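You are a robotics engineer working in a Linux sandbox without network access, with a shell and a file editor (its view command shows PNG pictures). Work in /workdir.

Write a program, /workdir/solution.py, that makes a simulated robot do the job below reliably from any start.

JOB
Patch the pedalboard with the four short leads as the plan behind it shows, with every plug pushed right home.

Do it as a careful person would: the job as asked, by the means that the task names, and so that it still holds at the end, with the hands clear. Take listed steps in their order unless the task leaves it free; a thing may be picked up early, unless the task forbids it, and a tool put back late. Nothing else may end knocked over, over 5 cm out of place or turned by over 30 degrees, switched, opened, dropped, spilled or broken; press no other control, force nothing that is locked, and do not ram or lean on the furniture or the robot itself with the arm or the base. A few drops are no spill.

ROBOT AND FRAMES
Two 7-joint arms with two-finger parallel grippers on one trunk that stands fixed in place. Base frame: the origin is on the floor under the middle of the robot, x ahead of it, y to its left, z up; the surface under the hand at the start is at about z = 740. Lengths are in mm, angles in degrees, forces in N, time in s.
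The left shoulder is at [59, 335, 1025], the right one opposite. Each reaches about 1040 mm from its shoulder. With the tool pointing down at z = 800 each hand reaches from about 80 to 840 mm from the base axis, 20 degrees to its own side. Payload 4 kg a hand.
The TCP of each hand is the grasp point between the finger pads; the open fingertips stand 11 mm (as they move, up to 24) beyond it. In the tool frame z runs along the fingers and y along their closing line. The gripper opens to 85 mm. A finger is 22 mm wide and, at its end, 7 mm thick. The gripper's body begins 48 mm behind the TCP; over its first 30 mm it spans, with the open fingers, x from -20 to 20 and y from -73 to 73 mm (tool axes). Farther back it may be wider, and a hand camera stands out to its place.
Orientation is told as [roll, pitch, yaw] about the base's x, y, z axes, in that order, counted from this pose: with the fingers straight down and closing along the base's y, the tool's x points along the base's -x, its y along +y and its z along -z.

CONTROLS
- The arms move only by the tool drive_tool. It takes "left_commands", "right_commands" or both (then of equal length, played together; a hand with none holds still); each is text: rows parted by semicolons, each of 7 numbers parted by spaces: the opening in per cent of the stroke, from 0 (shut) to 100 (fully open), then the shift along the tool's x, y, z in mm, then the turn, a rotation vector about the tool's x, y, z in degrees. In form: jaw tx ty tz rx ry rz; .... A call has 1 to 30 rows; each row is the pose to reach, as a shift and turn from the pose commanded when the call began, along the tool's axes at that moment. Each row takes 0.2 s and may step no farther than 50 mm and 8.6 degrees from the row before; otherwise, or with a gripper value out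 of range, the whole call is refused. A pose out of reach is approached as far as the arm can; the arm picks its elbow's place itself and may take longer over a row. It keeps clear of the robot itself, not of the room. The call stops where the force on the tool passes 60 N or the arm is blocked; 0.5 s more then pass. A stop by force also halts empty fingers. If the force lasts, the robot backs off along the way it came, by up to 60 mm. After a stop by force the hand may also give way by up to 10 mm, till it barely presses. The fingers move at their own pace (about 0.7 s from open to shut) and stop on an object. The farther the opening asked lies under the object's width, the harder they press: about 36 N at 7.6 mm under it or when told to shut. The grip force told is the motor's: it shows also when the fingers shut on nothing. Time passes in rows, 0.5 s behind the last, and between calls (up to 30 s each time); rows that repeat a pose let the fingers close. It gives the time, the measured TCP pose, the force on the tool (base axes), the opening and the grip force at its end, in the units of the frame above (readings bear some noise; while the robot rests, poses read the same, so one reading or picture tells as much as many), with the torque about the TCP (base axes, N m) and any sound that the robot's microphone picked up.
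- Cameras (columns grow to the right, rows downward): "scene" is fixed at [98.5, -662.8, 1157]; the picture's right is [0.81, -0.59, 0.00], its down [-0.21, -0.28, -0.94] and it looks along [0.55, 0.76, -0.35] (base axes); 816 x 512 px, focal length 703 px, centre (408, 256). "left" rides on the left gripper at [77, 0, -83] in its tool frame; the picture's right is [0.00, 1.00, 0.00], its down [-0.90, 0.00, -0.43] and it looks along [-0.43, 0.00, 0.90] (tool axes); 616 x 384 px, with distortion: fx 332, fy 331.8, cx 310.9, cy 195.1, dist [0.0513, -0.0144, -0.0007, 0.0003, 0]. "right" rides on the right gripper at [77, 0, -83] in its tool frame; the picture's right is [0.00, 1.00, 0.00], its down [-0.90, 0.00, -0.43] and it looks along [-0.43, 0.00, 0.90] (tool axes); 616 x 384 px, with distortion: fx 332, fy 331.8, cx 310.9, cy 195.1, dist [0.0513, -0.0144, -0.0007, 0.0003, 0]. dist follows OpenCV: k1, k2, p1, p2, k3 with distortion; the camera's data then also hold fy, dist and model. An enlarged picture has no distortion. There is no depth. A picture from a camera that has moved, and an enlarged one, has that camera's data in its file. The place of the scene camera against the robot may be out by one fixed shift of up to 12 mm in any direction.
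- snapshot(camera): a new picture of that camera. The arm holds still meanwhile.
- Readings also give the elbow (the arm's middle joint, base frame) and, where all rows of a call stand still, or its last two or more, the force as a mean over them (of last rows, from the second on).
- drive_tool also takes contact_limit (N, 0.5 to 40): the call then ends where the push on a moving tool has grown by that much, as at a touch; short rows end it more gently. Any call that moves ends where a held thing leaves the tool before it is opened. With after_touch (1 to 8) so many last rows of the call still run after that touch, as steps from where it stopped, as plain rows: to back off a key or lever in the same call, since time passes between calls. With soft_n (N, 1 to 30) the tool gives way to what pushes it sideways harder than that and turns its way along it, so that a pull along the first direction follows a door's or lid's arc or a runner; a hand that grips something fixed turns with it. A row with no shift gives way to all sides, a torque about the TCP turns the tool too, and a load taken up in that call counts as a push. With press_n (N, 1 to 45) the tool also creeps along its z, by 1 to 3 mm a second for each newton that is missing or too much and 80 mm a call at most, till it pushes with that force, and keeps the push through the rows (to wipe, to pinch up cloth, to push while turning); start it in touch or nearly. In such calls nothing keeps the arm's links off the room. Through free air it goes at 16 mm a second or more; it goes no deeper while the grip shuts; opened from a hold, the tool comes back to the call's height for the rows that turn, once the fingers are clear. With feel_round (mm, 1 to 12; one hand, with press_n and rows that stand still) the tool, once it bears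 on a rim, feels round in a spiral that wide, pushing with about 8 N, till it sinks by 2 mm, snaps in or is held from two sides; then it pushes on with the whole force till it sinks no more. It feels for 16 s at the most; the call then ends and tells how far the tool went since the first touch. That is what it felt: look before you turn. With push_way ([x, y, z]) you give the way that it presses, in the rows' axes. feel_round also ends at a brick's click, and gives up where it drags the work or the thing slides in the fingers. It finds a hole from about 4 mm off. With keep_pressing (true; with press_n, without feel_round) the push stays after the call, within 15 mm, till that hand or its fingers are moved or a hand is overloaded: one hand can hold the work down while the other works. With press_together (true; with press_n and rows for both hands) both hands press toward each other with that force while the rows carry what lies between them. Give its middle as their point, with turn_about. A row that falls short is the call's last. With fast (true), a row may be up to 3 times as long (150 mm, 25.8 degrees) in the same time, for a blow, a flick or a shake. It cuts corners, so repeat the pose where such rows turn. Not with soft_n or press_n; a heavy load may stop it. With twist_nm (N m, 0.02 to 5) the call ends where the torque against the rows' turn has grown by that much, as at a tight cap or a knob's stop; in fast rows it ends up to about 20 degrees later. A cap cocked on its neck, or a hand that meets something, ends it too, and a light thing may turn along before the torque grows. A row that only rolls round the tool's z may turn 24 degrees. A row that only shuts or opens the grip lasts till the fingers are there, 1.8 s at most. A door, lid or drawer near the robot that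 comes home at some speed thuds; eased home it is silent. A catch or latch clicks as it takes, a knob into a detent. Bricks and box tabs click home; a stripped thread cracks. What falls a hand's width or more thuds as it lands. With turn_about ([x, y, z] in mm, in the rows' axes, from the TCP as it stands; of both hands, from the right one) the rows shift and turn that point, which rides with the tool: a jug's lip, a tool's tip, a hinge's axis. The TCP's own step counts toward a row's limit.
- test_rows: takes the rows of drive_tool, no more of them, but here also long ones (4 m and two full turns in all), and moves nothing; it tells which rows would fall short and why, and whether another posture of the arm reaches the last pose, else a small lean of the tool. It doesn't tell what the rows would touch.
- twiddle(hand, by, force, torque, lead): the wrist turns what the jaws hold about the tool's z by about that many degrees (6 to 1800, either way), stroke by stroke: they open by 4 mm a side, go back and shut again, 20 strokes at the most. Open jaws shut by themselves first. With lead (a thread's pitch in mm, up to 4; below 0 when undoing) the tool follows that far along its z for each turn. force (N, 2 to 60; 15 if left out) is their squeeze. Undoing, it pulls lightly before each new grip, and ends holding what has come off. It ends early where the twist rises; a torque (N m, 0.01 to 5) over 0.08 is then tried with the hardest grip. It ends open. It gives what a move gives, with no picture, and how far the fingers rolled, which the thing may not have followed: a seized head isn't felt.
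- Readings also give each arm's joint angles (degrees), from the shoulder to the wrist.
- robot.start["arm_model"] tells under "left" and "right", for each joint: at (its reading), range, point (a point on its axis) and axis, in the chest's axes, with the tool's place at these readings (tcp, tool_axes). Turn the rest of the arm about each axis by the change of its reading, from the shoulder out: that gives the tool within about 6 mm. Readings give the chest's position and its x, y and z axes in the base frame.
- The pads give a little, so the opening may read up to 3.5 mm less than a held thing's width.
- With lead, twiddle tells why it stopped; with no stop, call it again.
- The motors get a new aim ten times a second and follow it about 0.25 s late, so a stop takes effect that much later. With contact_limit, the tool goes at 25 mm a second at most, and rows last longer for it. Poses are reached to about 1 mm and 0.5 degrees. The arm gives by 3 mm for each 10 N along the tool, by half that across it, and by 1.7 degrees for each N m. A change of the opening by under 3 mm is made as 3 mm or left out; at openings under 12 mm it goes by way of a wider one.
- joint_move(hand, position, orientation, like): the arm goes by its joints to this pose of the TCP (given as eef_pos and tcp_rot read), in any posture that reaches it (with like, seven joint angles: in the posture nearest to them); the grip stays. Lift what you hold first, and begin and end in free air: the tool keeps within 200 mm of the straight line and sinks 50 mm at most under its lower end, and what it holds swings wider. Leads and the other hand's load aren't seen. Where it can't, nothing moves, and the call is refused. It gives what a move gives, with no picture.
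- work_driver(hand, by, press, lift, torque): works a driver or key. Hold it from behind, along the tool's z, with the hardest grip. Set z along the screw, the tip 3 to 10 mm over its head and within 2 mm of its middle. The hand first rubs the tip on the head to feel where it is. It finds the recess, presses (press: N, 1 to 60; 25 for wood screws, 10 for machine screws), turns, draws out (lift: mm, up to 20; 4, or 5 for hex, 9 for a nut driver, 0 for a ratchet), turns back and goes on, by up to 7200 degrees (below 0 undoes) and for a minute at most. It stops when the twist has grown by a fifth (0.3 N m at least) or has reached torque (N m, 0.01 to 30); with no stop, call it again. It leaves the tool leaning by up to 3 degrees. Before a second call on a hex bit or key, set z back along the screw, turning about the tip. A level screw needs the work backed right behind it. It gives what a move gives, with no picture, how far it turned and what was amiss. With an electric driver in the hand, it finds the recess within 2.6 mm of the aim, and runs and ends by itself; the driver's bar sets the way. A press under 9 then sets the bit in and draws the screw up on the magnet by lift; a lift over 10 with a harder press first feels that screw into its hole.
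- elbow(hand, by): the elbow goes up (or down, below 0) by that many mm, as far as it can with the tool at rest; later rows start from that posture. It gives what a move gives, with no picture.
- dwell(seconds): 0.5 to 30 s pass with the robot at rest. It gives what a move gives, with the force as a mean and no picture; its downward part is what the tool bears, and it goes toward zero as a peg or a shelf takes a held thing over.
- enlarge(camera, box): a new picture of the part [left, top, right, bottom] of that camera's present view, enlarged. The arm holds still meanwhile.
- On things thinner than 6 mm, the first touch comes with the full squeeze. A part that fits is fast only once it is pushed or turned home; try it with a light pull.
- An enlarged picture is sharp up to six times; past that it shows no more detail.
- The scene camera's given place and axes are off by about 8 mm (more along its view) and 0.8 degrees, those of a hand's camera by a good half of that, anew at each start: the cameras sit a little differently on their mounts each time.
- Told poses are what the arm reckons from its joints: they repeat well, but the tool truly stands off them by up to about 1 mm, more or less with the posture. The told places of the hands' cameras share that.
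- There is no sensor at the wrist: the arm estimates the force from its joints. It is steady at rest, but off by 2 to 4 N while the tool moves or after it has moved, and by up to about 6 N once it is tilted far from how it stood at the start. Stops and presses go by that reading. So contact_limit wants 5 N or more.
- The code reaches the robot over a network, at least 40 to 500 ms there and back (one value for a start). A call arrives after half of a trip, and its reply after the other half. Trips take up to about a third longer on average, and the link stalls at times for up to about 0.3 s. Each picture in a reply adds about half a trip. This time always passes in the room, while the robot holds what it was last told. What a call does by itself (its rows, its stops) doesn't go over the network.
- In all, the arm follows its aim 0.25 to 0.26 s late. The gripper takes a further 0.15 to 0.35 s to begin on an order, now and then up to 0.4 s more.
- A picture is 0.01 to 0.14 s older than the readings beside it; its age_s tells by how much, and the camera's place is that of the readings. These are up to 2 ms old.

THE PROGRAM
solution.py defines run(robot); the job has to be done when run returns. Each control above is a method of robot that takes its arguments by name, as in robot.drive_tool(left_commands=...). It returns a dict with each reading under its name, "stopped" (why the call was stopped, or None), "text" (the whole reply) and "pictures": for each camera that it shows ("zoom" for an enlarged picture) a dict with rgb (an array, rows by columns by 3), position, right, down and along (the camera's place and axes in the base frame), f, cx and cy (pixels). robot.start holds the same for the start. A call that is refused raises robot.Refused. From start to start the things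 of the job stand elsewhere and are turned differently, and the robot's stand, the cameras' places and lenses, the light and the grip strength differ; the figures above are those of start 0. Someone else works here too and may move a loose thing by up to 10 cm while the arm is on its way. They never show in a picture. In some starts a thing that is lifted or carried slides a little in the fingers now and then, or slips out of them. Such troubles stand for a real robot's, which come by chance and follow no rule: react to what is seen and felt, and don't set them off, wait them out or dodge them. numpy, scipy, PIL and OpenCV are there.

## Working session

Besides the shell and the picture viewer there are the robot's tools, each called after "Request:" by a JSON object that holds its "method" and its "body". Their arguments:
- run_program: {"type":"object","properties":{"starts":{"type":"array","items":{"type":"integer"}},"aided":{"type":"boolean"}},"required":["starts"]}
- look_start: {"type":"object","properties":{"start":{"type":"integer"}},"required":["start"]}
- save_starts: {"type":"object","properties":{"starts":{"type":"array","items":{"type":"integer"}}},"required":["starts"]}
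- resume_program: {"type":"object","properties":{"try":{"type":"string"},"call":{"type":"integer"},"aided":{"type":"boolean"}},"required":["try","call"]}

Start 0 reads:
time_s: 0.0
left_eef_pos: [510.1, 187.1, 1028.1]
left_tcp_rot: [0.0, 0.0, 0.0]
left_contact_force: [0.0, 0.0, 0.0]
left_ft_torque: [0.0, 0.0, 0.0]
left_opening: 85.3
left_gripper_force: 0.1
left_joint angles: [-11.2, 30.7, -48.3, 79.1, 22.8, 80.1, 143.2]
left_elbow: [266.0, 378.0, 1389.0]
right_eef_pos: [506.3, -197.8, 1045.5]
right_tcp_rot: [0.0, 0.0, 0.0]
right_contact_force: [0.0, 0.0, 0.0]
right_ft_torque: [0.0, 0.0, 0.0]
right_opening: 85.3
right_gripper_force: 0.1
right_joint angles: [-13.3, 29.5, -49.7, 77.9, 22.3, 82.5, 144.5]
right_elbow: [256.1, -383.9, 1393.1]
chest position: [0.1, 0.1, 1024.8]
chest axes: [[1.0, 0.0, 0.0], [0.0, 1.0, 0.0], [0.0, 0.0, 1.0]]
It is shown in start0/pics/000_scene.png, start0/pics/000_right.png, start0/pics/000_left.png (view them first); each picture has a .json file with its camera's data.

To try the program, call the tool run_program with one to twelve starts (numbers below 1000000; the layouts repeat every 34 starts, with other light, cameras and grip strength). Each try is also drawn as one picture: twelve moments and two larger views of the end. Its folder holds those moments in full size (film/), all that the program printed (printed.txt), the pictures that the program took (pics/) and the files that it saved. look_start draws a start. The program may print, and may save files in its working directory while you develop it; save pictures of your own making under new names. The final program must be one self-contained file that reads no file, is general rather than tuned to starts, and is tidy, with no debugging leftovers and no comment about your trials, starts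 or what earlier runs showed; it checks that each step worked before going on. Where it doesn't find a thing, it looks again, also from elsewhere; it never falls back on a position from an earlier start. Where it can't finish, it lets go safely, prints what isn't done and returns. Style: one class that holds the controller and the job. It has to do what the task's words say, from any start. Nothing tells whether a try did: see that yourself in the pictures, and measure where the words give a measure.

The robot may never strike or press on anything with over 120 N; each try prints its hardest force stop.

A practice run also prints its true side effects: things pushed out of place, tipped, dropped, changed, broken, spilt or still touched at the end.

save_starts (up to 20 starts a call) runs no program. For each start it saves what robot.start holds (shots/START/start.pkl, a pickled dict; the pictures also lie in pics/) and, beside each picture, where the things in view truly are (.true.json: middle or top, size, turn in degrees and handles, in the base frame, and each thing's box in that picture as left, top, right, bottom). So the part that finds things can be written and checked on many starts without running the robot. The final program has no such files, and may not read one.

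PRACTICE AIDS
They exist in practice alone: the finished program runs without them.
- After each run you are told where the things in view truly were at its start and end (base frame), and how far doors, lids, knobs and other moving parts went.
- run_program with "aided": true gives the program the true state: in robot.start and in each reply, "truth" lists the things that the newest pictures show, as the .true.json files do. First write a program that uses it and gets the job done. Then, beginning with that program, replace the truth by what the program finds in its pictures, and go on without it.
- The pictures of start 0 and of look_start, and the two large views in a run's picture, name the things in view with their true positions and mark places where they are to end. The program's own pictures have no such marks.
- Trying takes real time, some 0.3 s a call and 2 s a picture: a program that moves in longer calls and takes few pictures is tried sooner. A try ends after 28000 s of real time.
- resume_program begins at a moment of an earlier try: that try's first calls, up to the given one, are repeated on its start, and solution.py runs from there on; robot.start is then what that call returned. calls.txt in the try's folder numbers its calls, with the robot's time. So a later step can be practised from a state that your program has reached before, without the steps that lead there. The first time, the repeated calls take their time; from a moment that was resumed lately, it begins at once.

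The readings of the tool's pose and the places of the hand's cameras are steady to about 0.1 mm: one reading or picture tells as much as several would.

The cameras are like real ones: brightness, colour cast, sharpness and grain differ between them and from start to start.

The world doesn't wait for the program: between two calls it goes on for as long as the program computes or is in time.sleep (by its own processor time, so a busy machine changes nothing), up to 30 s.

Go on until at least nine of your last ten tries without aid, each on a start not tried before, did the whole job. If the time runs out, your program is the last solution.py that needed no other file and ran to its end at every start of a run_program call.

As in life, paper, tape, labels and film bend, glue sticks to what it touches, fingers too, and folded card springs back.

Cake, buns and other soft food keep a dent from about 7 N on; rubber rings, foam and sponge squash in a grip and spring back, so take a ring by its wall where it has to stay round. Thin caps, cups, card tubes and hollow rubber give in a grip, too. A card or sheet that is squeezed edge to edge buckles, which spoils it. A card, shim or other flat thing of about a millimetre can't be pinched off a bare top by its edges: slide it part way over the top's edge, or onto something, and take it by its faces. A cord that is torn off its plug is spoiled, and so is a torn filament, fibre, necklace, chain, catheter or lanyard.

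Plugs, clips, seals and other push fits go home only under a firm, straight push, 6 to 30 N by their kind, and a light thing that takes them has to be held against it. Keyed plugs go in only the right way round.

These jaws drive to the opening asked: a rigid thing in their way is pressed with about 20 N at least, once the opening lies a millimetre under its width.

```bash
cd /workdir; ls -laR . | head -50; cat start0/pics/*.json; nproc; free -g; python3 -c "import cv2, numpy, scipy; print(cv2.__version__, numpy.__version__, scipy.__version__)"
```

```text
.:
total 16
drwxr-xr-x  4 agent agent 4096 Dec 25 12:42 .
drwxr-xr-x 22 root  root  4096 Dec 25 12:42 ..
drwxr-xr-x  2 agent agent 4096 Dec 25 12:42 pics
drwxr-xr-x  3 agent agent 4096 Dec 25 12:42 start0

./pics:
total 8
drwxr-xr-x 2 agent agent 4096 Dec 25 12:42 .
drwxr-xr-x 4 agent agent 4096 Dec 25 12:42 ..

./start0:
total 12
drwxr-xr-x 3 agent agent 4096 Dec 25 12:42 .
drwxr-xr-x 4 agent agent 4096 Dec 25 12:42 ..
drwxr-xr-x 2 agent agent 4096 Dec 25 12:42 pics

./start0/pics:
total 1292
drwxr-xr-x 2 agent agent   4096 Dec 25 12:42 .
drwxr-xr-x 3 agent agent   4096 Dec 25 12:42 ..
-rw-r--r-- 1 agent agent    269 Jan  1  1970 000_left.json
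-rw-r--r-- 1 agent agent 342744 Jan  1  1970 000_left.png
-rw-r--r-- 1 agent agent    271 Jan  1  1970 000_right.json
-rw-r--r-- 1 agent agent 325122 Jan  1  1970 000_right.png
-rw-r--r-- 1 agent agent    196 Jan  1  1970 000_scene.json
-rw-r--r-- 1 agent agent 630085 Jan  1  1970 000_scene.png
{"position": [433.2, 186.9, 1111.0], "right": [0.0007, 1.0, 0.001], "down": [0.902, -0.0011, 0.4317], "along": [0.4317, 0.0006, -0.902], "f": 332.0, "cx": 310.9, "cy": 195.1, "fy": 331.8, "dist": [0.0513, -0.0144, -0.0007, 0.0003, 0], "model": "radial", "age_s": 0.128}{"position": [429.2, -198.4, 1128.9], "right": [0.0011, 1.0, 0.0018], "down": [0.9018, -0.0018, 0.4321], "along": [0.4321, 0.0012, -0.9018], "f": 332.0, "cx": 310.9, "cy": 195.1, "fy": 331.8, "dist": [0.0513, -0.0144, -0.0007, 0.0003, 0], "model": "radial", "age_s": 0.1}{"position": [98.5, -662.8, 1157.0], "right": [0.8069, -0.5907, 0.0], "down": [-0.2052, -0.2804, -0.9377], "along": [0.5539, 0.7566, -0.3475], "f": 703.4, "cx": 408.0, "cy": 256.0, "age_s": 0.135}2
               total        used        free      shared  buff/cache   available
Mem:               3           0           3           0           0           3
Swap:              0           0           0
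4.12.0 2.3.5 1.16.1
```

View /workdir/start0/pics/000_scene.png

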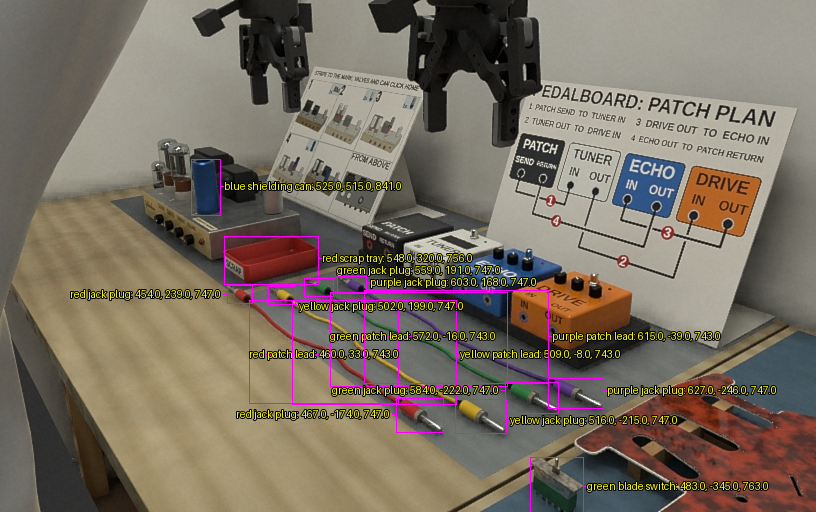

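View /workdir/start0/pics/000_right.png

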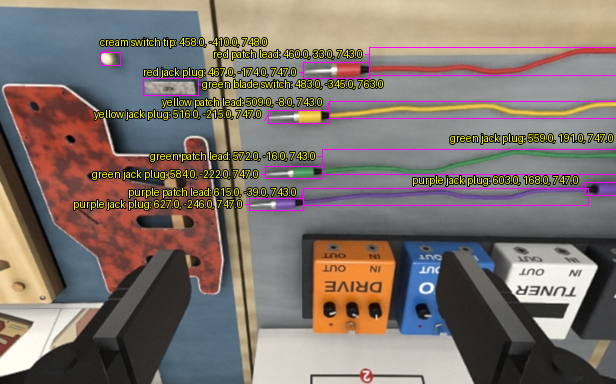

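View /workdir/start0/pics/000_left.png

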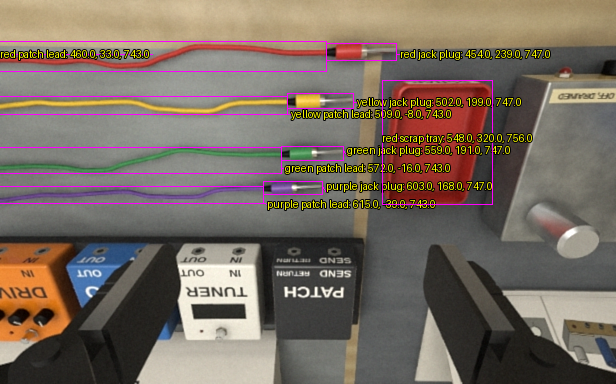

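Request:
{"method": "save_starts", "body": {"starts": [0,1,2,3,4,5,6,7,8,9,10,11,12,13,14,15,16,17,18,19]}}

```text
shots/0: start.pkl, pics/000_scene.true.json, pics/000_right.true.json, pics/000_left.true.json
shots/1: start.pkl, pics/000_scene.true.json, pics/000_right.true.json, pics/000_left.true.json
shots/2: start.pkl, pics/000_scene.true.json, pics/000_right.true.json, pics/000_left.true.json
shots/3: start.pkl, pics/000_scene.true.json, pics/000_right.true.json, pics/000_left.true.json
shots/4: start.pkl, pics/000_scene.true.json, pics/000_right.true.json, pics/000_left.true.json
shots/5: start.pkl, pics/000_scene.true.json, pics/000_right.true.json, pics/000_left.true.json
shots/6: start.pkl, pics/000_scene.true.json, pics/000_right.true.json, pics/000_left.true.json
shots/7: start.pkl, pics/000_scene.true.json, pics/000_right.true.json, pics/000_left.true.json
shots/8: start.pkl, pics/000_scene.true.json, pics/000_right.true.json, pics/000_left.true.json
shots/9: start.pkl, pics/000_scene.true.json, pics/000_right.true.json, pics/000_left.true.json
shots/10: start.pkl, pics/000_scene.true.json, pics/000_right.true.json, pics/000_left.true.json
shots/11: start.pkl, pics/000_scene.true.json, pics/000_right.true.json, pics/000_left.true.json
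shots/12: start.pkl, pics/000_scene.true.json, pics/000_right.true.json, pics/000_left.true.json
shots/13: start.pkl, pics/000_scene.true.json, pics/000_right.true.json, pics/000_left.true.json
shots/14: start.pkl, pics/000_scene.true.json, pics/000_right.true.json, pics/000_left.true.json
shots/15: start.pkl, pics/000_scene.true.json, pics/000_right.true.json, pics/000_left.true.json
shots/16: start.pkl, pics/000_scene.true.json, pics/000_right.true.json, pics/000_left.true.json
shots/17: start.pkl, pics/000_scene.true.json, pics/000_right.true.json, pics/000_left.true.json
shots/18: start.pkl, pics/000_scene.true.json, pics/000_right.true.json, pics/000_left.true.json
shots/19: start.pkl, pics/000_scene.true.json, pics/000_right.true.json, pics/000_left.true.json
```

Request:
{"method": "save_starts", "body": {"starts": [20,21,22,23,24,25,26,27,28,29,30,31,32,33,34,35,36,37,38,39]}}

```text
shots/20: start.pkl, pics/000_scene.true.json, pics/000_right.true.json, pics/000_left.true.json
shots/21: start.pkl, pics/000_scene.true.json, pics/000_right.true.json, pics/000_left.true.json
shots/22: start.pkl, pics/000_scene.true.json, pics/000_right.true.json, pics/000_left.true.json
shots/23: start.pkl, pics/000_scene.true.json, pics/000_right.true.json, pics/000_left.true.json
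shots/24: start.pkl, pics/000_scene.true.json, pics/000_right.true.json, pics/000_left.true.json
shots/25: start.pkl, pics/000_scene.true.json, pics/000_right.true.json, pics/000_left.true.json
shots/26: start.pkl, pics/000_scene.true.json, pics/000_right.true.json, pics/000_left.true.json
shots/27: start.pkl, pics/000_scene.true.json, pics/000_right.true.json, pics/000_left.true.json
shots/28: start.pkl, pics/000_scene.true.json, pics/000_right.true.json, pics/000_left.true.json
shots/29: start.pkl, pics/000_scene.true.json, pics/000_right.true.json, pics/000_left.true.json
shots/30: start.pkl, pics/000_scene.true.json, pics/000_right.true.json, pics/000_left.true.json
shots/31: start.pkl, pics/000_scene.true.json, pics/000_right.true.json, pics/000_left.true.json
shots/32: start.pkl, pics/000_scene.true.json, pics/000_right.true.json, pics/000_left.true.json
shots/33: start.pkl, pics/000_scene.true.json, pics/000_right.true.json, pics/000_left.true.json
shots/34: start.pkl, pics/000_scene.true.json, pics/000_right.true.json, pics/000_left.true.json
shots/35: start.pkl, pics/000_scene.true.json, pics/000_right.true.json, pics/000_left.true.json
shots/36: start.pkl, pics/000_scene.true.json, pics/000_right.true.json, pics/000_left.true.json
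shots/37: start.pkl, pics/000_scene.true.json, pics/000_right.true.json, pics/000_left.true.json
shots/38: start.pkl, pics/000_scene.true.json, pics/000_right.true.json, pics/000_left.true.json
shots/39: start.pkl, pics/000_scene.true.json, pics/000_right.true.json, pics/000_left.true.json
```

```bash
cd /workdir; ls -la shots/0 shots/0/pics; cat shots/0/pics/000_scene.true.json; python3 -c "
import pickle
s=pickle.load(open('shots/0/start.pkl','rb'))
for k,v in s.items():
    if k=='pictures':
        for c,p in v.items(): print(c,{a:(b.shape if a=='rgb' else b) for a,b in p.items()})
    else: print(k,repr(v))
"; pip list 2>/dev/null; fc-list | head
```

```text
shots/0:
total 2628
drwxr-xr-x  3 agent agent    4096 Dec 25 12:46 .
drwxr-xr-x 42 agent agent    4096 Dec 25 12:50 ..
drwxr-xr-x  2 agent agent    4096 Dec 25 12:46 pics
-rw-r--r--  1 agent agent 2677485 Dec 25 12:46 start.pkl

shots/0/pics:
total 1308
drwxr-xr-x 2 agent agent   4096 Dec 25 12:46 .
drwxr-xr-x 3 agent agent   4096 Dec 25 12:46 ..
-rw-r--r-- 1 agent agent    269 Jan  1  1970 000_left.json
-rw-r--r-- 1 agent agent 348175 Jan  1  1970 000_left.png
-rw-r--r-- 1 agent agent   2775 Jan  1  1970 000_left.true.json
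-rw-r--r-- 1 agent agent    271 Jan  1  1970 000_right.json
-rw-r--r-- 1 agent agent 318676 Jan  1  1970 000_right.png
-rw-r--r-- 1 agent agent   2865 Jan  1  1970 000_right.true.json
-rw-r--r-- 1 agent agent    196 Jan  1  1970 000_scene.json
-rw-r--r-- 1 agent agent 633669 Jan  1  1970 000_scene.png
-rw-r--r-- 1 agent agent   2960 Jan  1  1970 000_scene.true.json
{"time_s": 0.0, "things": [{"name": "red patch lead", "centre": [460.0, 33.0, 743.0], "corners": [[455.0, 207.0, 747.0], [466.0, -141.0, 747.0], [466.0, -141.0, 747.0], [455.0, 207.0, 747.0]], "top_z": 747.0, "box": [249, 300, 398, 403]}, {"name": "red jack plug", "centre": [454.0, 239.0, 747.0], "size": [14.0, 14.0, 70.0], "yaw": 162.0, "tilt": 90, "foot_top_z": [740.0, 754.0], "box": [227, 285, 252, 303]}, {"name": "red jack plug", "centre": [467.0, -174.0, 747.0], "size": [14.0, 14.0, 70.0], "yaw": 171.0, "tilt": 90, "foot_top_z": [740.0, 754.0], "box": [396, 398, 443, 432]}, {"name": "yellow patch lead", "centre": [509.0, -8.0, 743.0], "corners": [[503.0, 166.0, 747.0], [514.0, -182.0, 747.0], [514.0, -182.0, 747.0], [503.0, 166.0, 747.0]], "top_z": 747.0, "box": [292, 300, 456, 404]}, {"name": "yellow jack plug", "centre": [502.0, 199.0, 747.0], "size": [14.0, 14.0, 70.0], "yaw": 176.0, "tilt": 90, "foot_top_z": [740.0, 754.0], "box": [268, 286, 295, 304]}, {"name": "yellow jack plug", "centre": [516.0, -215.0, 747.0], "size": [14.0, 14.0, 70.0], "yaw": 5.0, "tilt": 90, "foot_top_z": [740.0, 754.0], "box": [455, 399, 506, 433]}, {"name": "green patch lead", "centre": [572.0, -16.0, 743.0], "corners": [[561.0, 158.0, 747.0], [582.0, -189.0, 747.0], [582.0, -189.0, 747.0], [561.0, 158.0, 747.0]], "top_z": 747.0, "box": [330, 292, 507, 386]}, {"name": "green jack plug", "centre": [559.0, 191.0, 747.0], "size":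 [14.0, 14.0, 70.0], "yaw": 167.0, "tilt": 90, "foot_top_z": [740.0, 754.0], "box": [304, 278, 333, 296]}, {"name": "green jack plug", "centre": [584.0, -222.0, 747.0], "size": [14.0, 14.0, 70.0], "yaw": 22.0, "tilt": 90, "foot_top_z": [740.0, 754.0], "box": [505, 382, 558, 413]}, {"name": "purple patch lead", "centre": [615.0, -39.0, 743.0], "corners": [[605.0, 135.0, 747.0], [625.0, -213.0, 747.0], [625.0, -213.0, 747.0], [605.0, 135.0, 747.0]], "top_z": 747.0, "box": [364, 290, 548, 383]}, {"name": "purple jack plug", "centre": [603.0, 168.0, 747.0], "size": [14.0, 14.0, 70.0], "yaw": 177.0, "tilt": 90, "foot_top_z": [740.0, 754.0], "box": [337, 276, 366, 293]}, {"name": "purple jack plug", "centre": [627.0, -246.0, 747.0], "size": [14.0, 14.0, 70.0], "yaw": 7.0, "tilt": 90, "foot_top_z": [740.0, 754.0], "box": [548, 378, 603, 408]}, {"name": "red scrap tray", "centre": [548.0, 320.0, 756.0], "size": [90.0, 130.0, 32.0], "yaw": -90.0, "tilt": 0, "foot_top_z": [740.0, 772.0], "box": [224, 236, 318, 284]}, {"name": "green blade switch", "centre": [483.0, -345.0, 763.0], "size": [50.0, 12.0, 46.0], "yaw": -90.0, "tilt": 0, "foot_top_z": [740.0, 786.0], "box": [530, 457, 583, 512]}, {"name": "cream switch tip", "centre": [458.0, -410.0, 748.0], "size": [12.0, 12.0, 17.0], "yaw": -90.0, "tilt": 0, "foot_top_z": [740.0, 757.0]}, {"name": "blue shielding can", "centre": [525.0, 515.0, 841.0], "size": [41.0, 41.0, 92.0], "yaw": -90.0, "tilt": 0, "foot_top_z": [795.0, 887.0], "box": [191, 159, 220, 215]}]}stopped None
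text 'time_s: 0.0\nleft_eef_pos: [510.1, 187.1, 1028.1]\nleft_tcp_rot: [0.0, 0.0, 0.0]\nleft_contact_force: [0.0, 0.0, 0.0]\nleft_ft_torque: [0.0, 0.0, 0.0]\nleft_opening: 85.3\nleft_gripper_force: 0.1\nleft_joint angles: [-11.2, 30.7, -48.3, 79.1, 22.8, 80.1, 143.2]\nleft_elbow: [266.0, 378.0, 1389.0]\nright_eef_pos: [506.3, -197.8, 1045.5]\nright_tcp_rot: [0.0, 0.0, 0.0]\nright_contact_force: [0.0, 0.0, 0.0]\nright_ft_torque: [0.0, 0.0, 0.0]\nright_opening: 85.3\nright_gripper_force: 0.1\nright_joint angles: [-13.3, 29.5, -49.7, 77.9, 22.3, 82.5, 144.5]\nright_elbow: [256.1, -383.9, 1393.1]\nchest position: [0.1, 0.1, 1024.8]\nchest axes: [[1.0, 0.0, 0.0], [0.0, 1.0, 0.0], [0.0, 0.0, 1.0]]'
time_s 0.0
left_eef_pos [510.1, 187.1, 1028.1]
left_tcp_rot [0.0, 0.0, 0.0]
left_contact_force [0.0, 0.0, 0.0]
left_ft_torque [0.0, 0.0, 0.0]
left_opening 85.3
left_gripper_force 0.1
left_joint angles [-11.2, 30.7, -48.3, 79.1, 22.8, 80.1, 143.2]
left_elbow [266.0, 378.0, 1389.0]
right_eef_pos [506.3, -197.8, 1045.5]
right_tcp_rot [0.0, 0.0, 0.0]
right_contact_force [0.0, 0.0, 0.0]
right_ft_torque [0.0, 0.0, 0.0]
right_opening 85.3
right_gripper_force 0.1
right_joint angles [-13.3, 29.5, -49.7, 77.9, 22.3, 82.5, 144.5]
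right_elbow [256.1, -383.9, 1393.1]
chest position [0.1, 0.1, 1024.8]
chest axes [[1.0, 0.0, 0.0], [0.0, 1.0, 0.0], [0.0, 0.0, 1.0]]
scene {'position': array([  98.5, -662.8, 1157. ]), 'right': array([ 0.8069, -0.5907,  0.    ]), 'down': array([-0.2052, -0.2804, -0.9377]), 'along': array([ 0.5539,  0.7566, -0.3475]), 'f': 703.4, 'cx': 408.0, 'cy': 256.0, 'age_s': 0.135, 'rgb': (512, 816, 3)}
right {'position': array([ 429.2, -198.4, 1128.9]), 'right': array([0.0011, 1.    , 0.0018]), 'down': array([ 0.9018, -0.0018,  0.4321]), 'along': array([ 0.4321,  0.0012, -0.9018]), 'f': 332.0, 'cx': 310.9, 'cy': 195.1, 'fy': 331.8, 'dist': array([ 0.0513, -0.0144, -0.0007,  0.0003,  0.    ]), 'model': 'radial', 'age_s': 0.1, 'rgb': (384, 616, 3)}
left {'position': array([ 433.2,  186.9, 1111. ]), 'right': array([7.e-04, 1.e+00, 1.e-03]), 'down': array([ 0.902 , -0.0011,  0.4317]), 'along': array([ 4.317e-01,  6.000e-04, -9.020e-01]), 'f': 332.0, 'cx': 310.9, 'cy': 195.1, 'fy': 331.8, 'dist': array([ 0.0513, -0.0144, -0.0007,  0.0003,  0.    ]), 'model': 'radial', 'age_s': 0.128, 'rgb': (384, 616, 3)}
arm_model {'left': {'at': [-11.18, 30.74, -48.26, 79.05, 22.76, 80.15, 143.15], 'range': [[-175.0, 175.0], [-126.0, 126.0], [-175.0, 175.0], [2.0, 145.0], [-175.0, 175.0], [-117.0, 117.0], [-175.0, 175.0]], 'point': [[60.0, 330.0, -128.4], [59.0, 335.3, 0.0], [163.2, 362.4, 180.8], [265.5, 378.3, 364.1], [426.7, 250.1, 330.9], [510.1, 187.4, 312.8], [510.0, 187.2, 145.3]], 'axis': [[0.0, 0.0, -1.0], [-0.1939, 0.981, 0.0], [0.5014, 0.0991, 0.8595], [0.5001, 0.7775, -0.3814], [0.7884, -0.591, -0.1708], [0.5997, 0.8002, -0.0002], [0.0001, -0.0003, -1.0]], 'slides': [False, False, False, False, False, False, False], 'tcp': [510.0, 187.2, 3.3], 'tool_axes': [[-1.0, 0.0, -0.0001], [0.0, 1.0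, -0.0003], [0.0001, -0.0003, -1.0]]}, 'right': {'at': [-13.27, 29.52, -49.69, 77.95, 22.27, 82.52, 144.48], 'range': [[-175.0, 175.0], [-126.0, 126.0], [-175.0, 175.0], [2.0, 145.0], [-175.0, 175.0], [-117.0, 117.0], [-175.0, 175.0]], 'point': [[60.0, -330.0, -128.4], [58.8, -335.2, 0.0], [158.2, -365.2, 183.1], [255.9, -384.1, 368.5], [421.0, -259.1, 343.8], [506.4, -197.9, 330.1], [506.3, -197.8, 162.6]], 'axis': [[0.0, 0.0, 1.0], [0.2296, 0.9733, 0.0], [-0.4796, 0.1131, -0.8702], [-0.4973, 0.782, 0.3757], [-0.8072, -0.5758, 0.13], [-0.5807, 0.8141, 0.0], [-0.0002, -0.0001, 1.0]], 'slides': [False, False, False, False, False, False, False], 'tcp': [506.4, -197.7, 20.6], 'tool_axes': [[-1.0, 0.0004, -0.0002], [0.0004, 1.0, 0.0001], [0.0002, 0.0001, -1.0]]}}bash: fc-list: command not found
```

```bash
cd /workdir; mkdir -p v; cat > montage.py <<'E'
import sys, cv2, numpy as np
def montage(ims, cols):
    h=max(i.shape[0] for i in ims); w=max(i.shape[1] for i in ims)
    rows=(len(ims)+cols-1)//cols
    M=np.zeros((rows*h,cols*w,3),np.uint8)
    for k,i in enumerate(ims):
        if i.ndim==2: i=cv2.cvtColor(i,cv2.COLOR_GRAY2BGR)
        M[(k//cols)*h:(k//cols)*h+i.shape[0],(k%cols)*w:(k%cols)*w+i.shape[1]]=i
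    return M
if __name__=='__main__':
    out=sys.argv[1]; cols=int(sys.argv[2])
    ims=[]
    for f in sys.argv[3:]:
        i=cv2.imread(f); cv2.putText(i,f[-34:],(5,15),0,0.5,(0,255,255),1); ims.append(i)
    cv2.imwrite(out,montage(ims,cols))
E
python3 montage.py v/a.png 2 shots/{1,2,3,4,5,6}/pics/000_scene.png; python3 montage.py v/b.png 2 shots/{7,8,9,10,11,12}/pics/000_scene.png; python3 montage.py v/c.png 2 shots/{1,2,3,4}/pics/000_{right,left}.png
```

```text
(no output)
```

View /workdir/v/a.png

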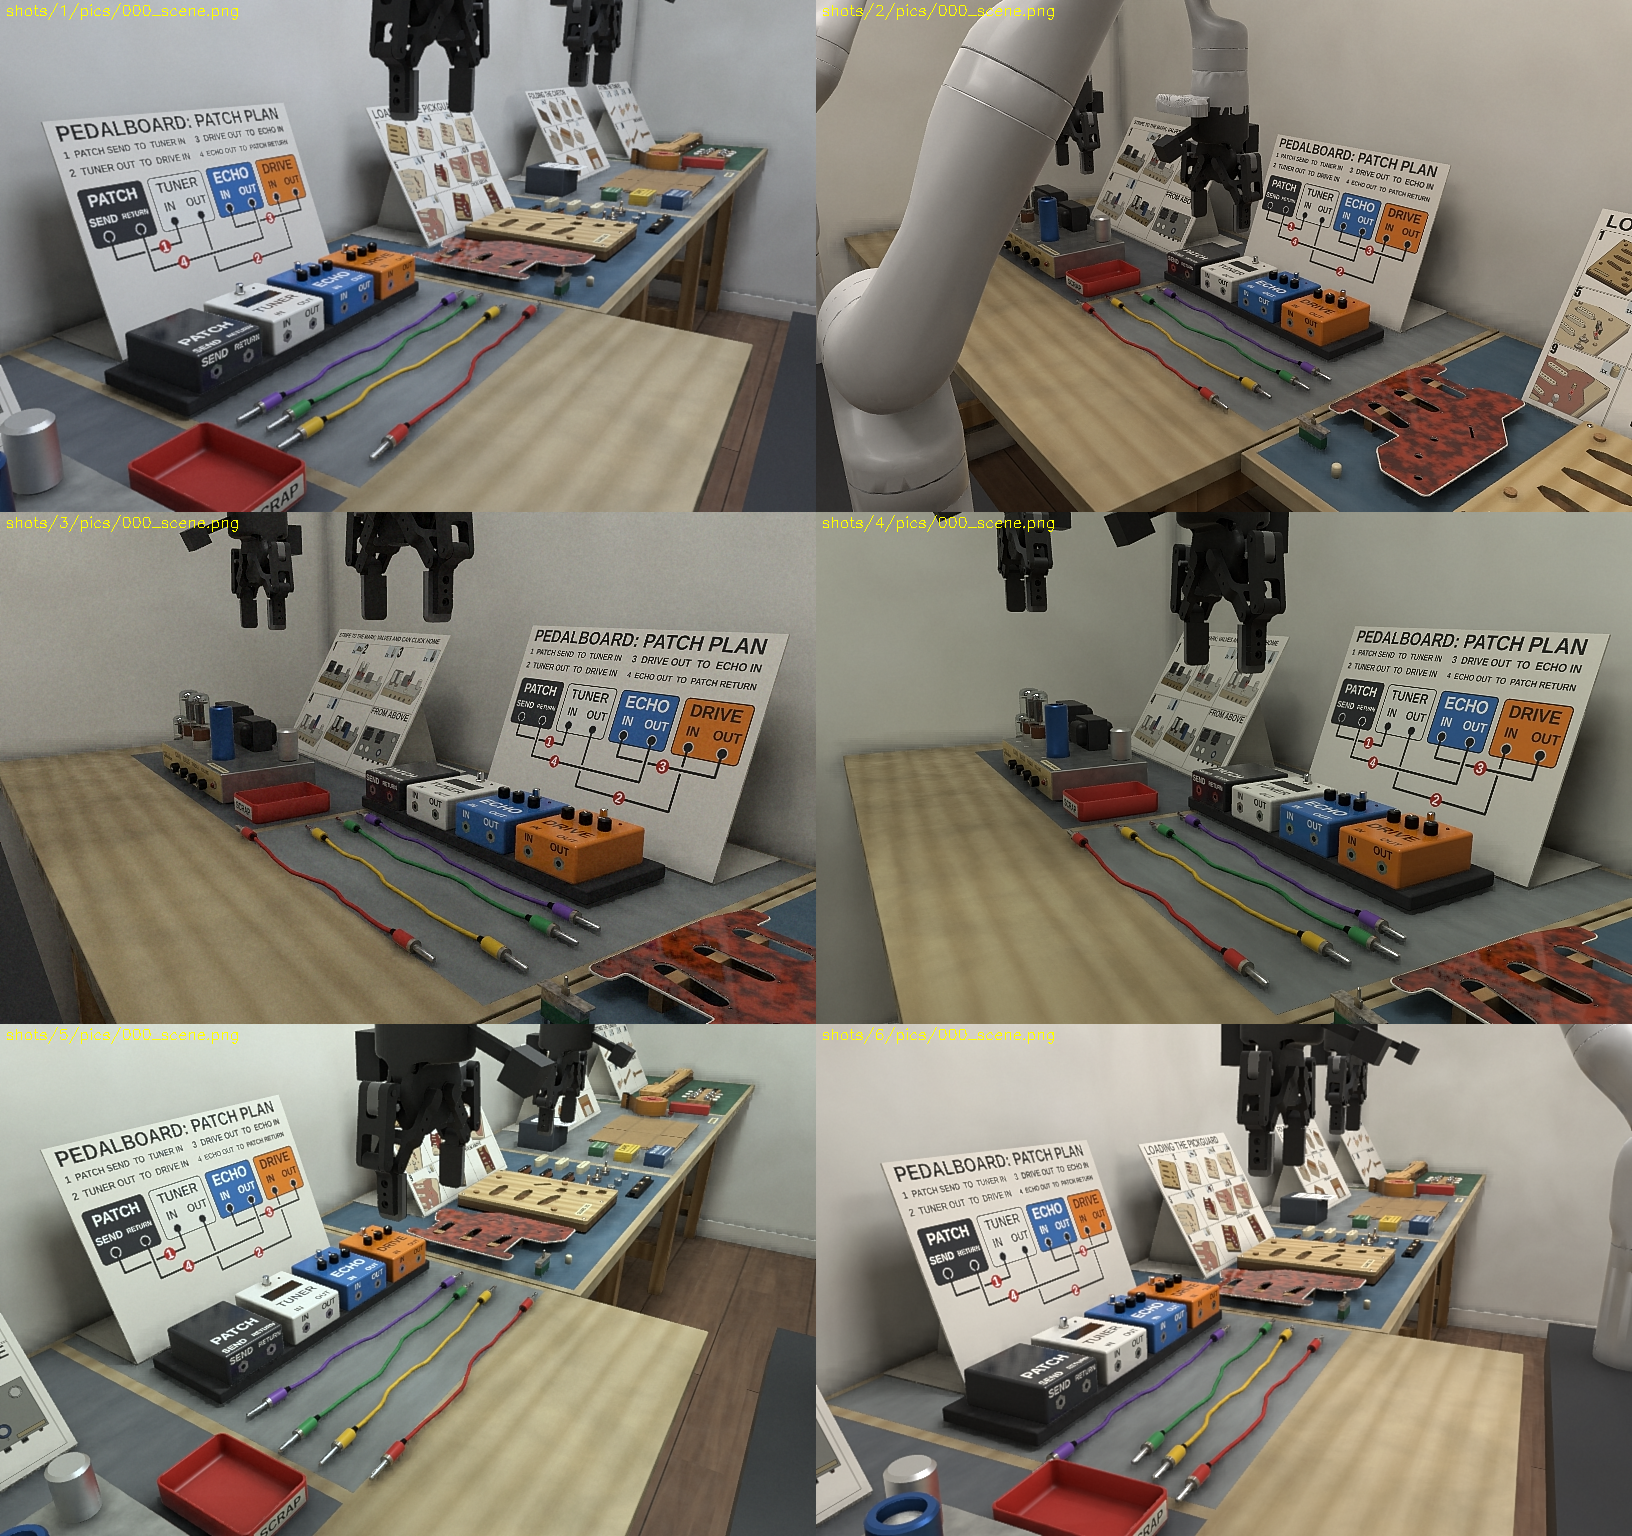

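View /workdir/v/b.png

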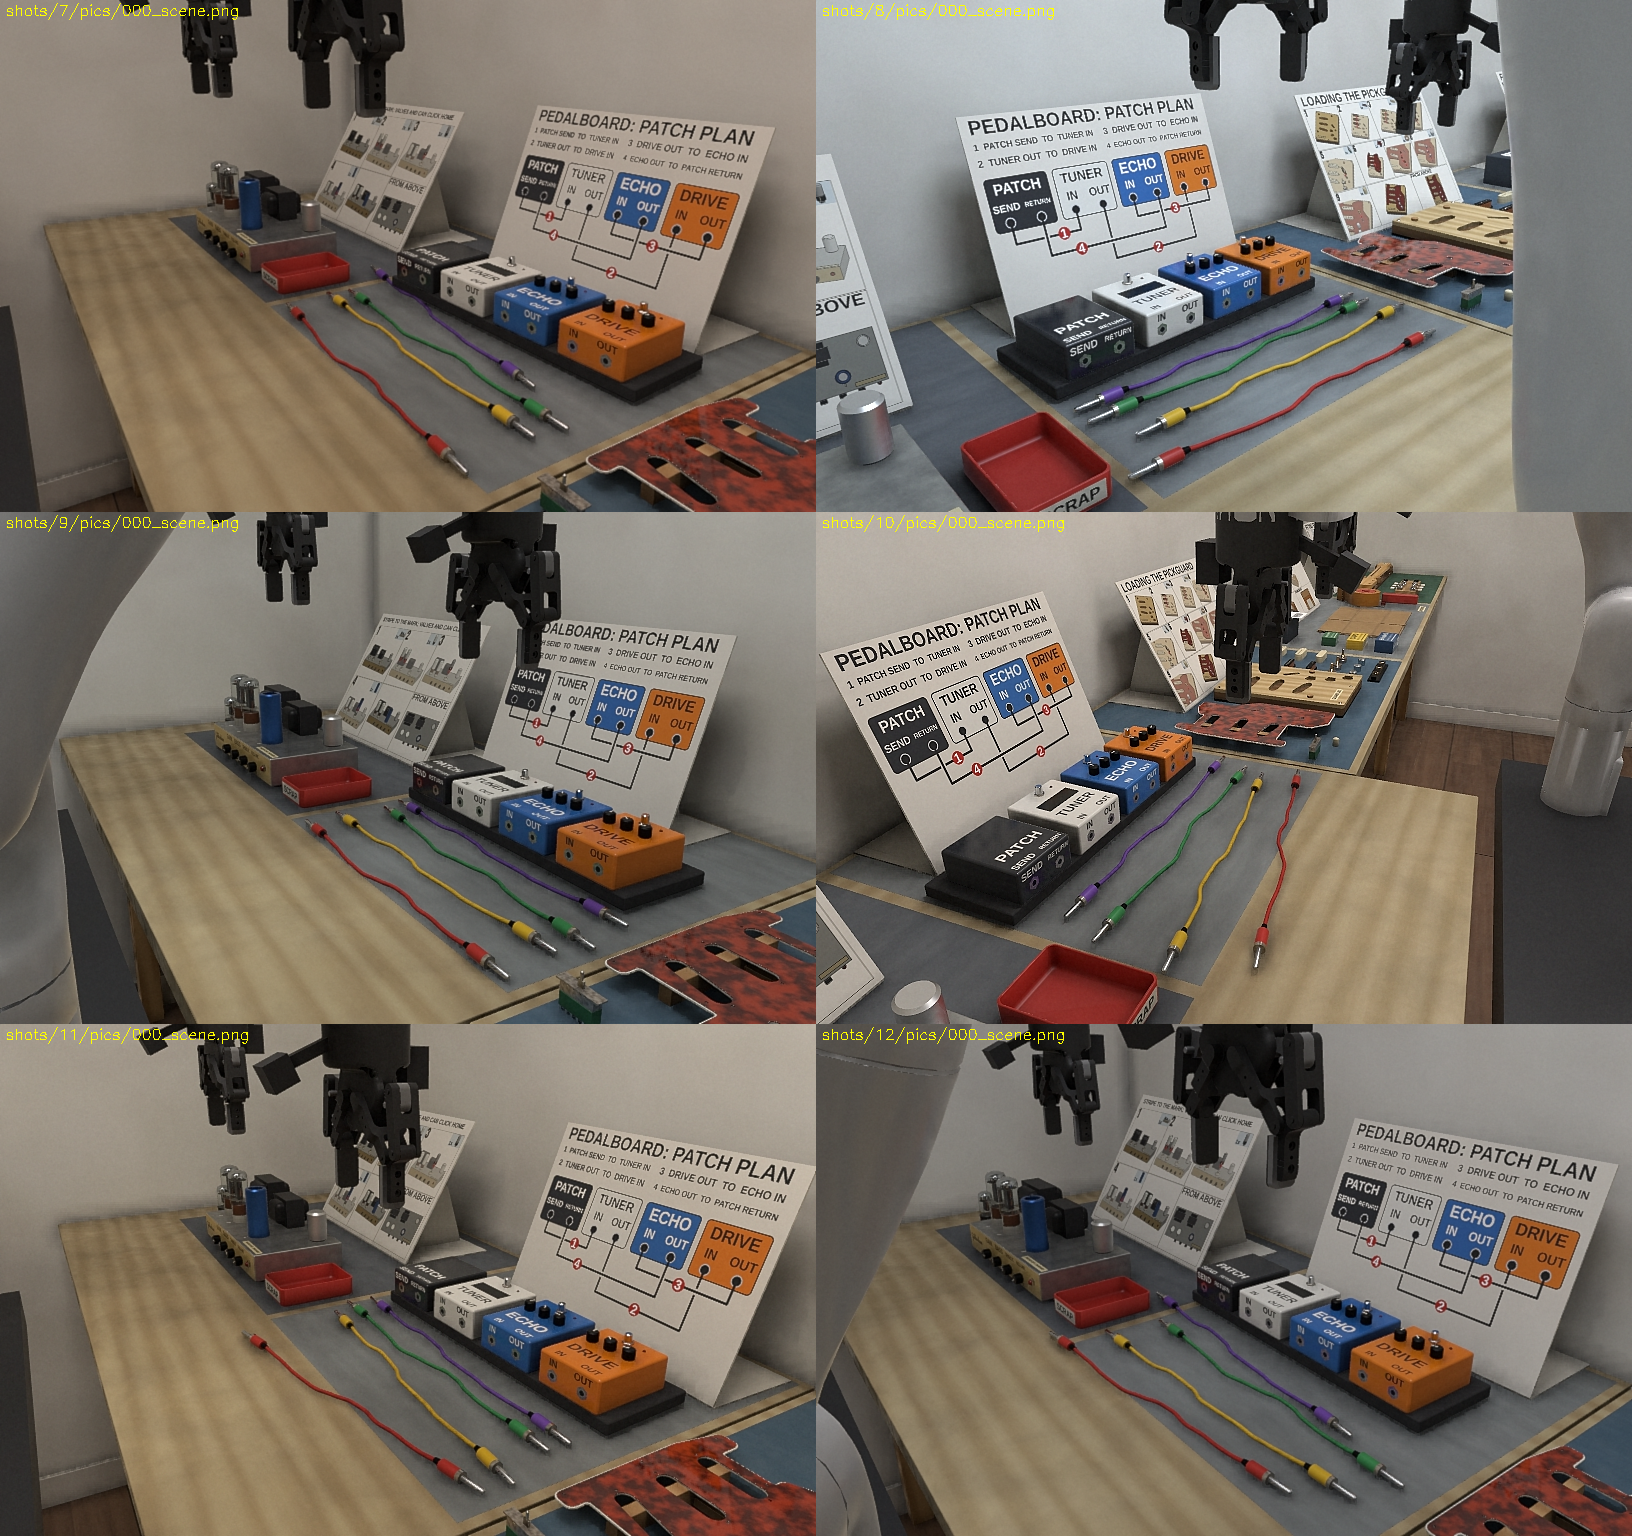

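View /workdir/v/c.png

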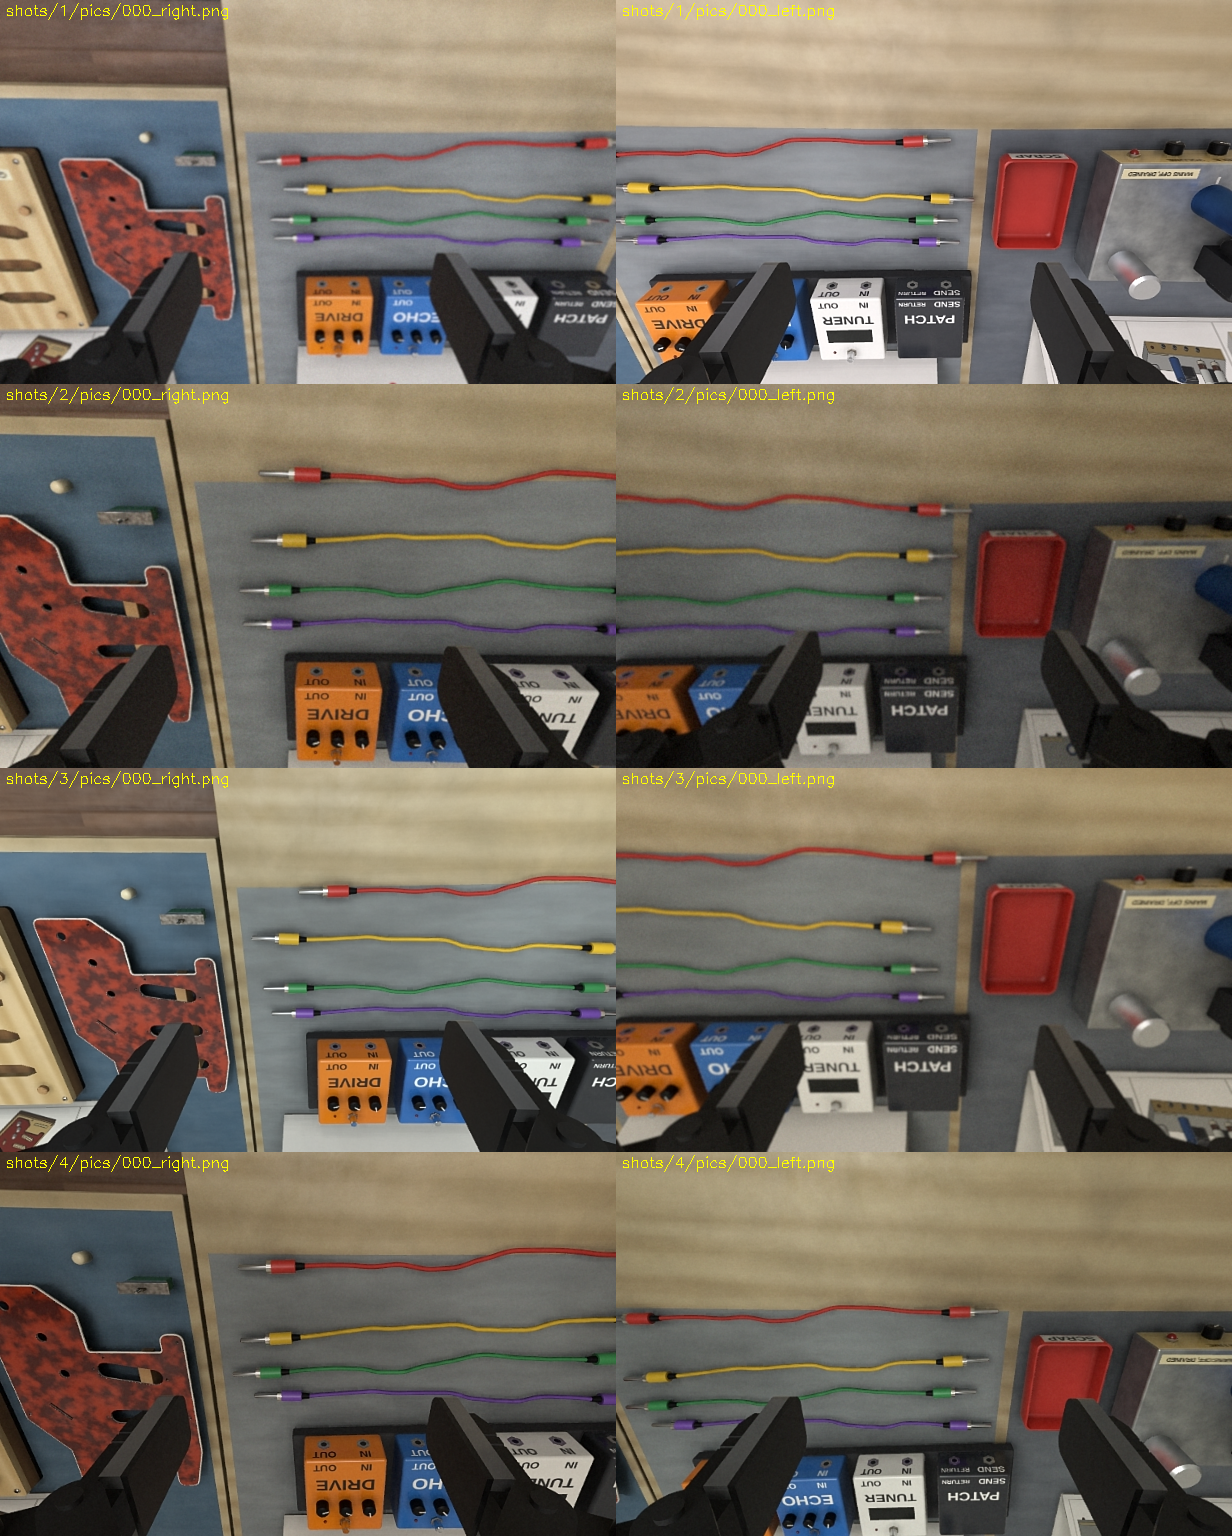

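```bash
cd /workdir; python3 - <<'E'
import cv2, numpy as np, pickle, json
from montage import montage
ims=[]
for s in range(13,40):
    st=pickle.load(open(f'shots/{s}/start.pkl','rb'))
    p=st['pictures']['scene']
    # rectify onto plan plane approx
    u,v=np.meshgrid(np.linspace(230,-290,390),np.linspace(330,-60,290))
    P=np.stack([800+v*0.3,u,740+v*0.95],-1)-p['position']
    z=P@p['along']; x=P@p['right']/z*p['f']+p['cx']; y=P@p['down']/z*p['f']+p['cy']
    i=cv2.remap(p['rgb'][...,::-1].copy(),x.astype('f'),y.astype('f'),cv2.INTER_CUBIC)
    cv2.putText(i,str(s),(5,15),0,0.5,(0,0,255),1)
    ims.append(i)
cv2.imwrite('v/a.png',montage(ims,5))
for s in range(40):
    st=pickle.load(open(f'shots/{s}/start.pkl','rb'))
    T={}
    for c in ['scene','left','right']:
        for t in json.load(open(f'shots/{s}/pics/000_{c}.true.json'))['things']:
            T[(t['name'],tuple(t['centre']))]=t
    pl=sorted([(k[0][0],k[1]) for k in T if 'jack' in k[0]],key=lambda a:('rygp'.index(a[0]),-a[1][1]))
    print(s,' '.join(f"{a}{c[0]:.0f},{c[1]:.0f}" for a,c in pl),'z',pl[0][1][2],'tray',[k[1] for k in T if 'tray' in k[0]], st['chest position'][2])
E
```

```text
0 r454,239 r467,-174 y502,199 y516,-215 g559,191 g584,-222 p603,168 p627,-246 z 747.0 tray [(548.0, 320.0, 756.0)] 1024.8
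1 r466,177 r490,-237 y548,212 y532,-202 g581,191 g581,-223 p618,195 p613,-219 z 747.0 tray [(548.0, 320.0, 756.0)] 1024.7
2 r509,230 r494,-184 y563,216 y562,-198 g620,199 g622,-215 p671,199 p667,-215 z 747.0 tray [(598.0, 320.0, 756.0)] 1024.7
3 r454,288 r457,-126 y535,227 y516,-186 g591,237 g589,-177 p632,246 p630,-168 z 747.0 tray [(548.0, 370.0, 756.0)] 1024.7
4 r502,195 r515,-219 y570,189 y597,-224 g619,176 g643,-237 p675,201 p675,-213 z 747.0 tray [(598.0, 320.0, 756.0)] 1024.8
5 r496,90 r506,-323 y555,103 y574,-310 g607,111 g614,-302 p678,88 p648,-325 z 747.0 tray [] 1024.8
6 r487,223 r486,-191 y526,200 y539,-214 g560,183 g579,-231 p637,243 p635,-171 z 747.0 tray [(548.0, 320.0, 756.0)] 1024.9
7 r522,189 r502,-224 y597,200 y593,-214 g631,191 g631,-223 p715,272 p667,-139 z 747.0 tray [(598.0, 320.0, 756.0)] 1024.7
8 r489,222 r472,-191 y542,178 y549,-236 g596,202 g595,-212 p625,201 p625,-213 z 747.0 tray [] 1024.7
9 r463,174 r462,-240 y519,185 y530,-229 g593,171 g571,-243 p631,187 p632,-227 z 747.0 tray [(548.0, 320.0, 756.0)] 1024.7
10 r413,174 r486,-234 y498,214 y542,-198 g587,201 g581,-212 p640,178 p632,-236 z 747.0 tray [(548.0, 320.0, 756.0)] 1024.7
11 r454,71 r538,-334 y597,76 y580,-338 g634,103 g645,-311 p675,101 p675,-313 z 747.0 tray [(598.0, 220.0, 756.0)] 1024.7
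12 r445,250 r483,-162 y512,206 y530,-207 g594,191 g586,-223 p645,282 p610,-130 z 747.0 tray [(548.0, 320.0, 756.0)] 1024.8
13 r524,97 r511,-317 y581,102 y585,-312 g642,92 g641,-322 p682,115 p675,-299 z 747.0 tray [(598.0, 220.0, 756.0)] 1024.8
14 r431,142 r477,-269 y538,110 y529,-304 g593,119 g580,-295 p709,210 p610,-192 z 747.0 tray [(548.0, 220.0, 756.0)] 1025.0
15 r490,214 r420,-194 y527,182 y525,-232 g572,218 g571,-196 p614,183 p623,-231 z 747.0 tray [(548.0, 320.0, 756.0)] 1024.8
16 r468,170 r454,-244 y507,176 y528,-238 g564,210 g567,-204 p658,313 p644,-101 z 747.0 tray [(548.0, 320.0, 756.0)] 1024.9
17 r474,260 r470,-154 y513,223 y509,-191 g544,275 g553,-139 p623,228 p605,-185 z 747.0 tray [(548.0, 370.0, 756.0)] 1024.7
18 r492,118 r498,-296 y560,150 y580,-263 g622,133 g631,-281 p690,163 p680,-251 z 747.0 tray [(598.0, 270.0, 756.0)] 1024.7
19 r529,193 r466,-216 y574,192 y578,-222 g630,181 g619,-233 p721,308 p657,-101 z 747.0 tray [(598.0, 320.0, 756.0)] 1025.0
20 r504,176 r491,-237 y551,197 y549,-217 g703,284 g576,-108 p608,213 p630,-200 z 747.0 tray [(548.0, 320.0, 756.0)] 1024.9
21 r471,130 r464,-284 y548,157 y528,-256 g581,141 g581,-273 p626,165 p634,-249 z 747.0 tray [(548.0, 270.0, 756.0)] 1024.5
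22 r429,250 r484,-160 y501,196 y537,-216 g582,174 g582,-240 p618,187 p624,-227 z 747.0 tray [(548.0, 320.0, 756.0)] 1024.8
23 r488,214 r497,-200 y537,207 y537,-207 g589,171 g570,-243 p627,223 p626,-190 z 747.0 tray [(548.0, 320.0, 756.0)] 1025.0
24 r415,71 r500,-334 y547,90 y538,-324 g585,88 g589,-326 p630,91 p633,-323 z 747.0 tray [(548.0, 220.0, 756.0)] 1024.7
25 r501,169 r477,-245 y544,171 y513,-242 g581,177 g589,-237 p614,203 p631,-211 z 747.0 tray [(548.0, 320.0, 756.0)] 1024.7
26 r485,200 r475,-214 y516,184 y525,-230 g557,182 g591,-230 p622,187 p631,-227 z 747.0 tray [] 1024.9
27 r447,201 r458,-213 y508,196 y524,-218 g572,214 g582,-200 p608,204 p626,-209 z 747.0 tray [] 1024.9
28 r492,174 r459,-239 y529,173 y541,-241 g592,187 g577,-226 p634,220 p629,-194 z 747.0 tray [(548.0, 320.0, 756.0)] 1024.9
29 r485,139 r504,-275 y530,118 y548,-296 g590,127 g595,-287 p628,141 p642,-273 z 747.0 tray [(548.0, 270.0, 756.0)] 1024.7
30 r450,192 r497,-219 y513,139 y535,-274 g558,131 g570,-283 p621,167 p624,-247 z 747.0 tray [(548.0, 270.0, 756.0)] 1024.9
31 r493,220 r423,-188 y539,178 y540,-236 g589,201 g575,-212 p625,214 p625,-200 z 747.0 tray [] 1024.8
32 r438,259 r491,-152 y544,259 y527,-154 g580,261 g580,-153 p620,270 p611,-144 z 747.0 tray [(548.0, 370.0, 756.0)] 1024.7
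33 r512,288 r534,-125 y598,276 y596,-138 g634,284 g628,-130 p680,303 p672,-111 z 747.0 tray [(598.0, 420.0, 756.0)] 1024.8
34 r454,240 r467,-174 y502,199 y516,-214 g559,191 g584,-222 p603,168 p627,-245 z 747.0 tray [(548.0, 320.0, 756.0)] 1024.8
35 r466,177 r490,-237 y548,212 y532,-202 g581,191 g581,-223 p618,196 p613,-218 z 747.0 tray [(548.0, 320.0, 756.0)] 1024.7
36 r509,230 r494,-184 y563,216 y562,-198 g620,199 g622,-215 p671,199 p667,-215 z 747.0 tray [(598.0, 320.0, 756.0)] 1024.8
37 r454,288 r457,-126 y535,227 y516,-186 g591,236 g589,-178 p632,245 p630,-169 z 747.0 tray [(548.0, 370.0, 756.0)] 1024.9
38 r502,195 r515,-218 y570,189 y597,-224 g619,176 g643,-237 p675,201 p675,-213 z 747.0 tray [(598.0, 320.0, 756.0)] 1024.7
39 r496,90 r506,-323 y555,103 y574,-310 g607,111 g614,-302 p678,88 p648,-325 z 747.0 tray [(598.0, 220.0, 756.0)] 1024.8
```

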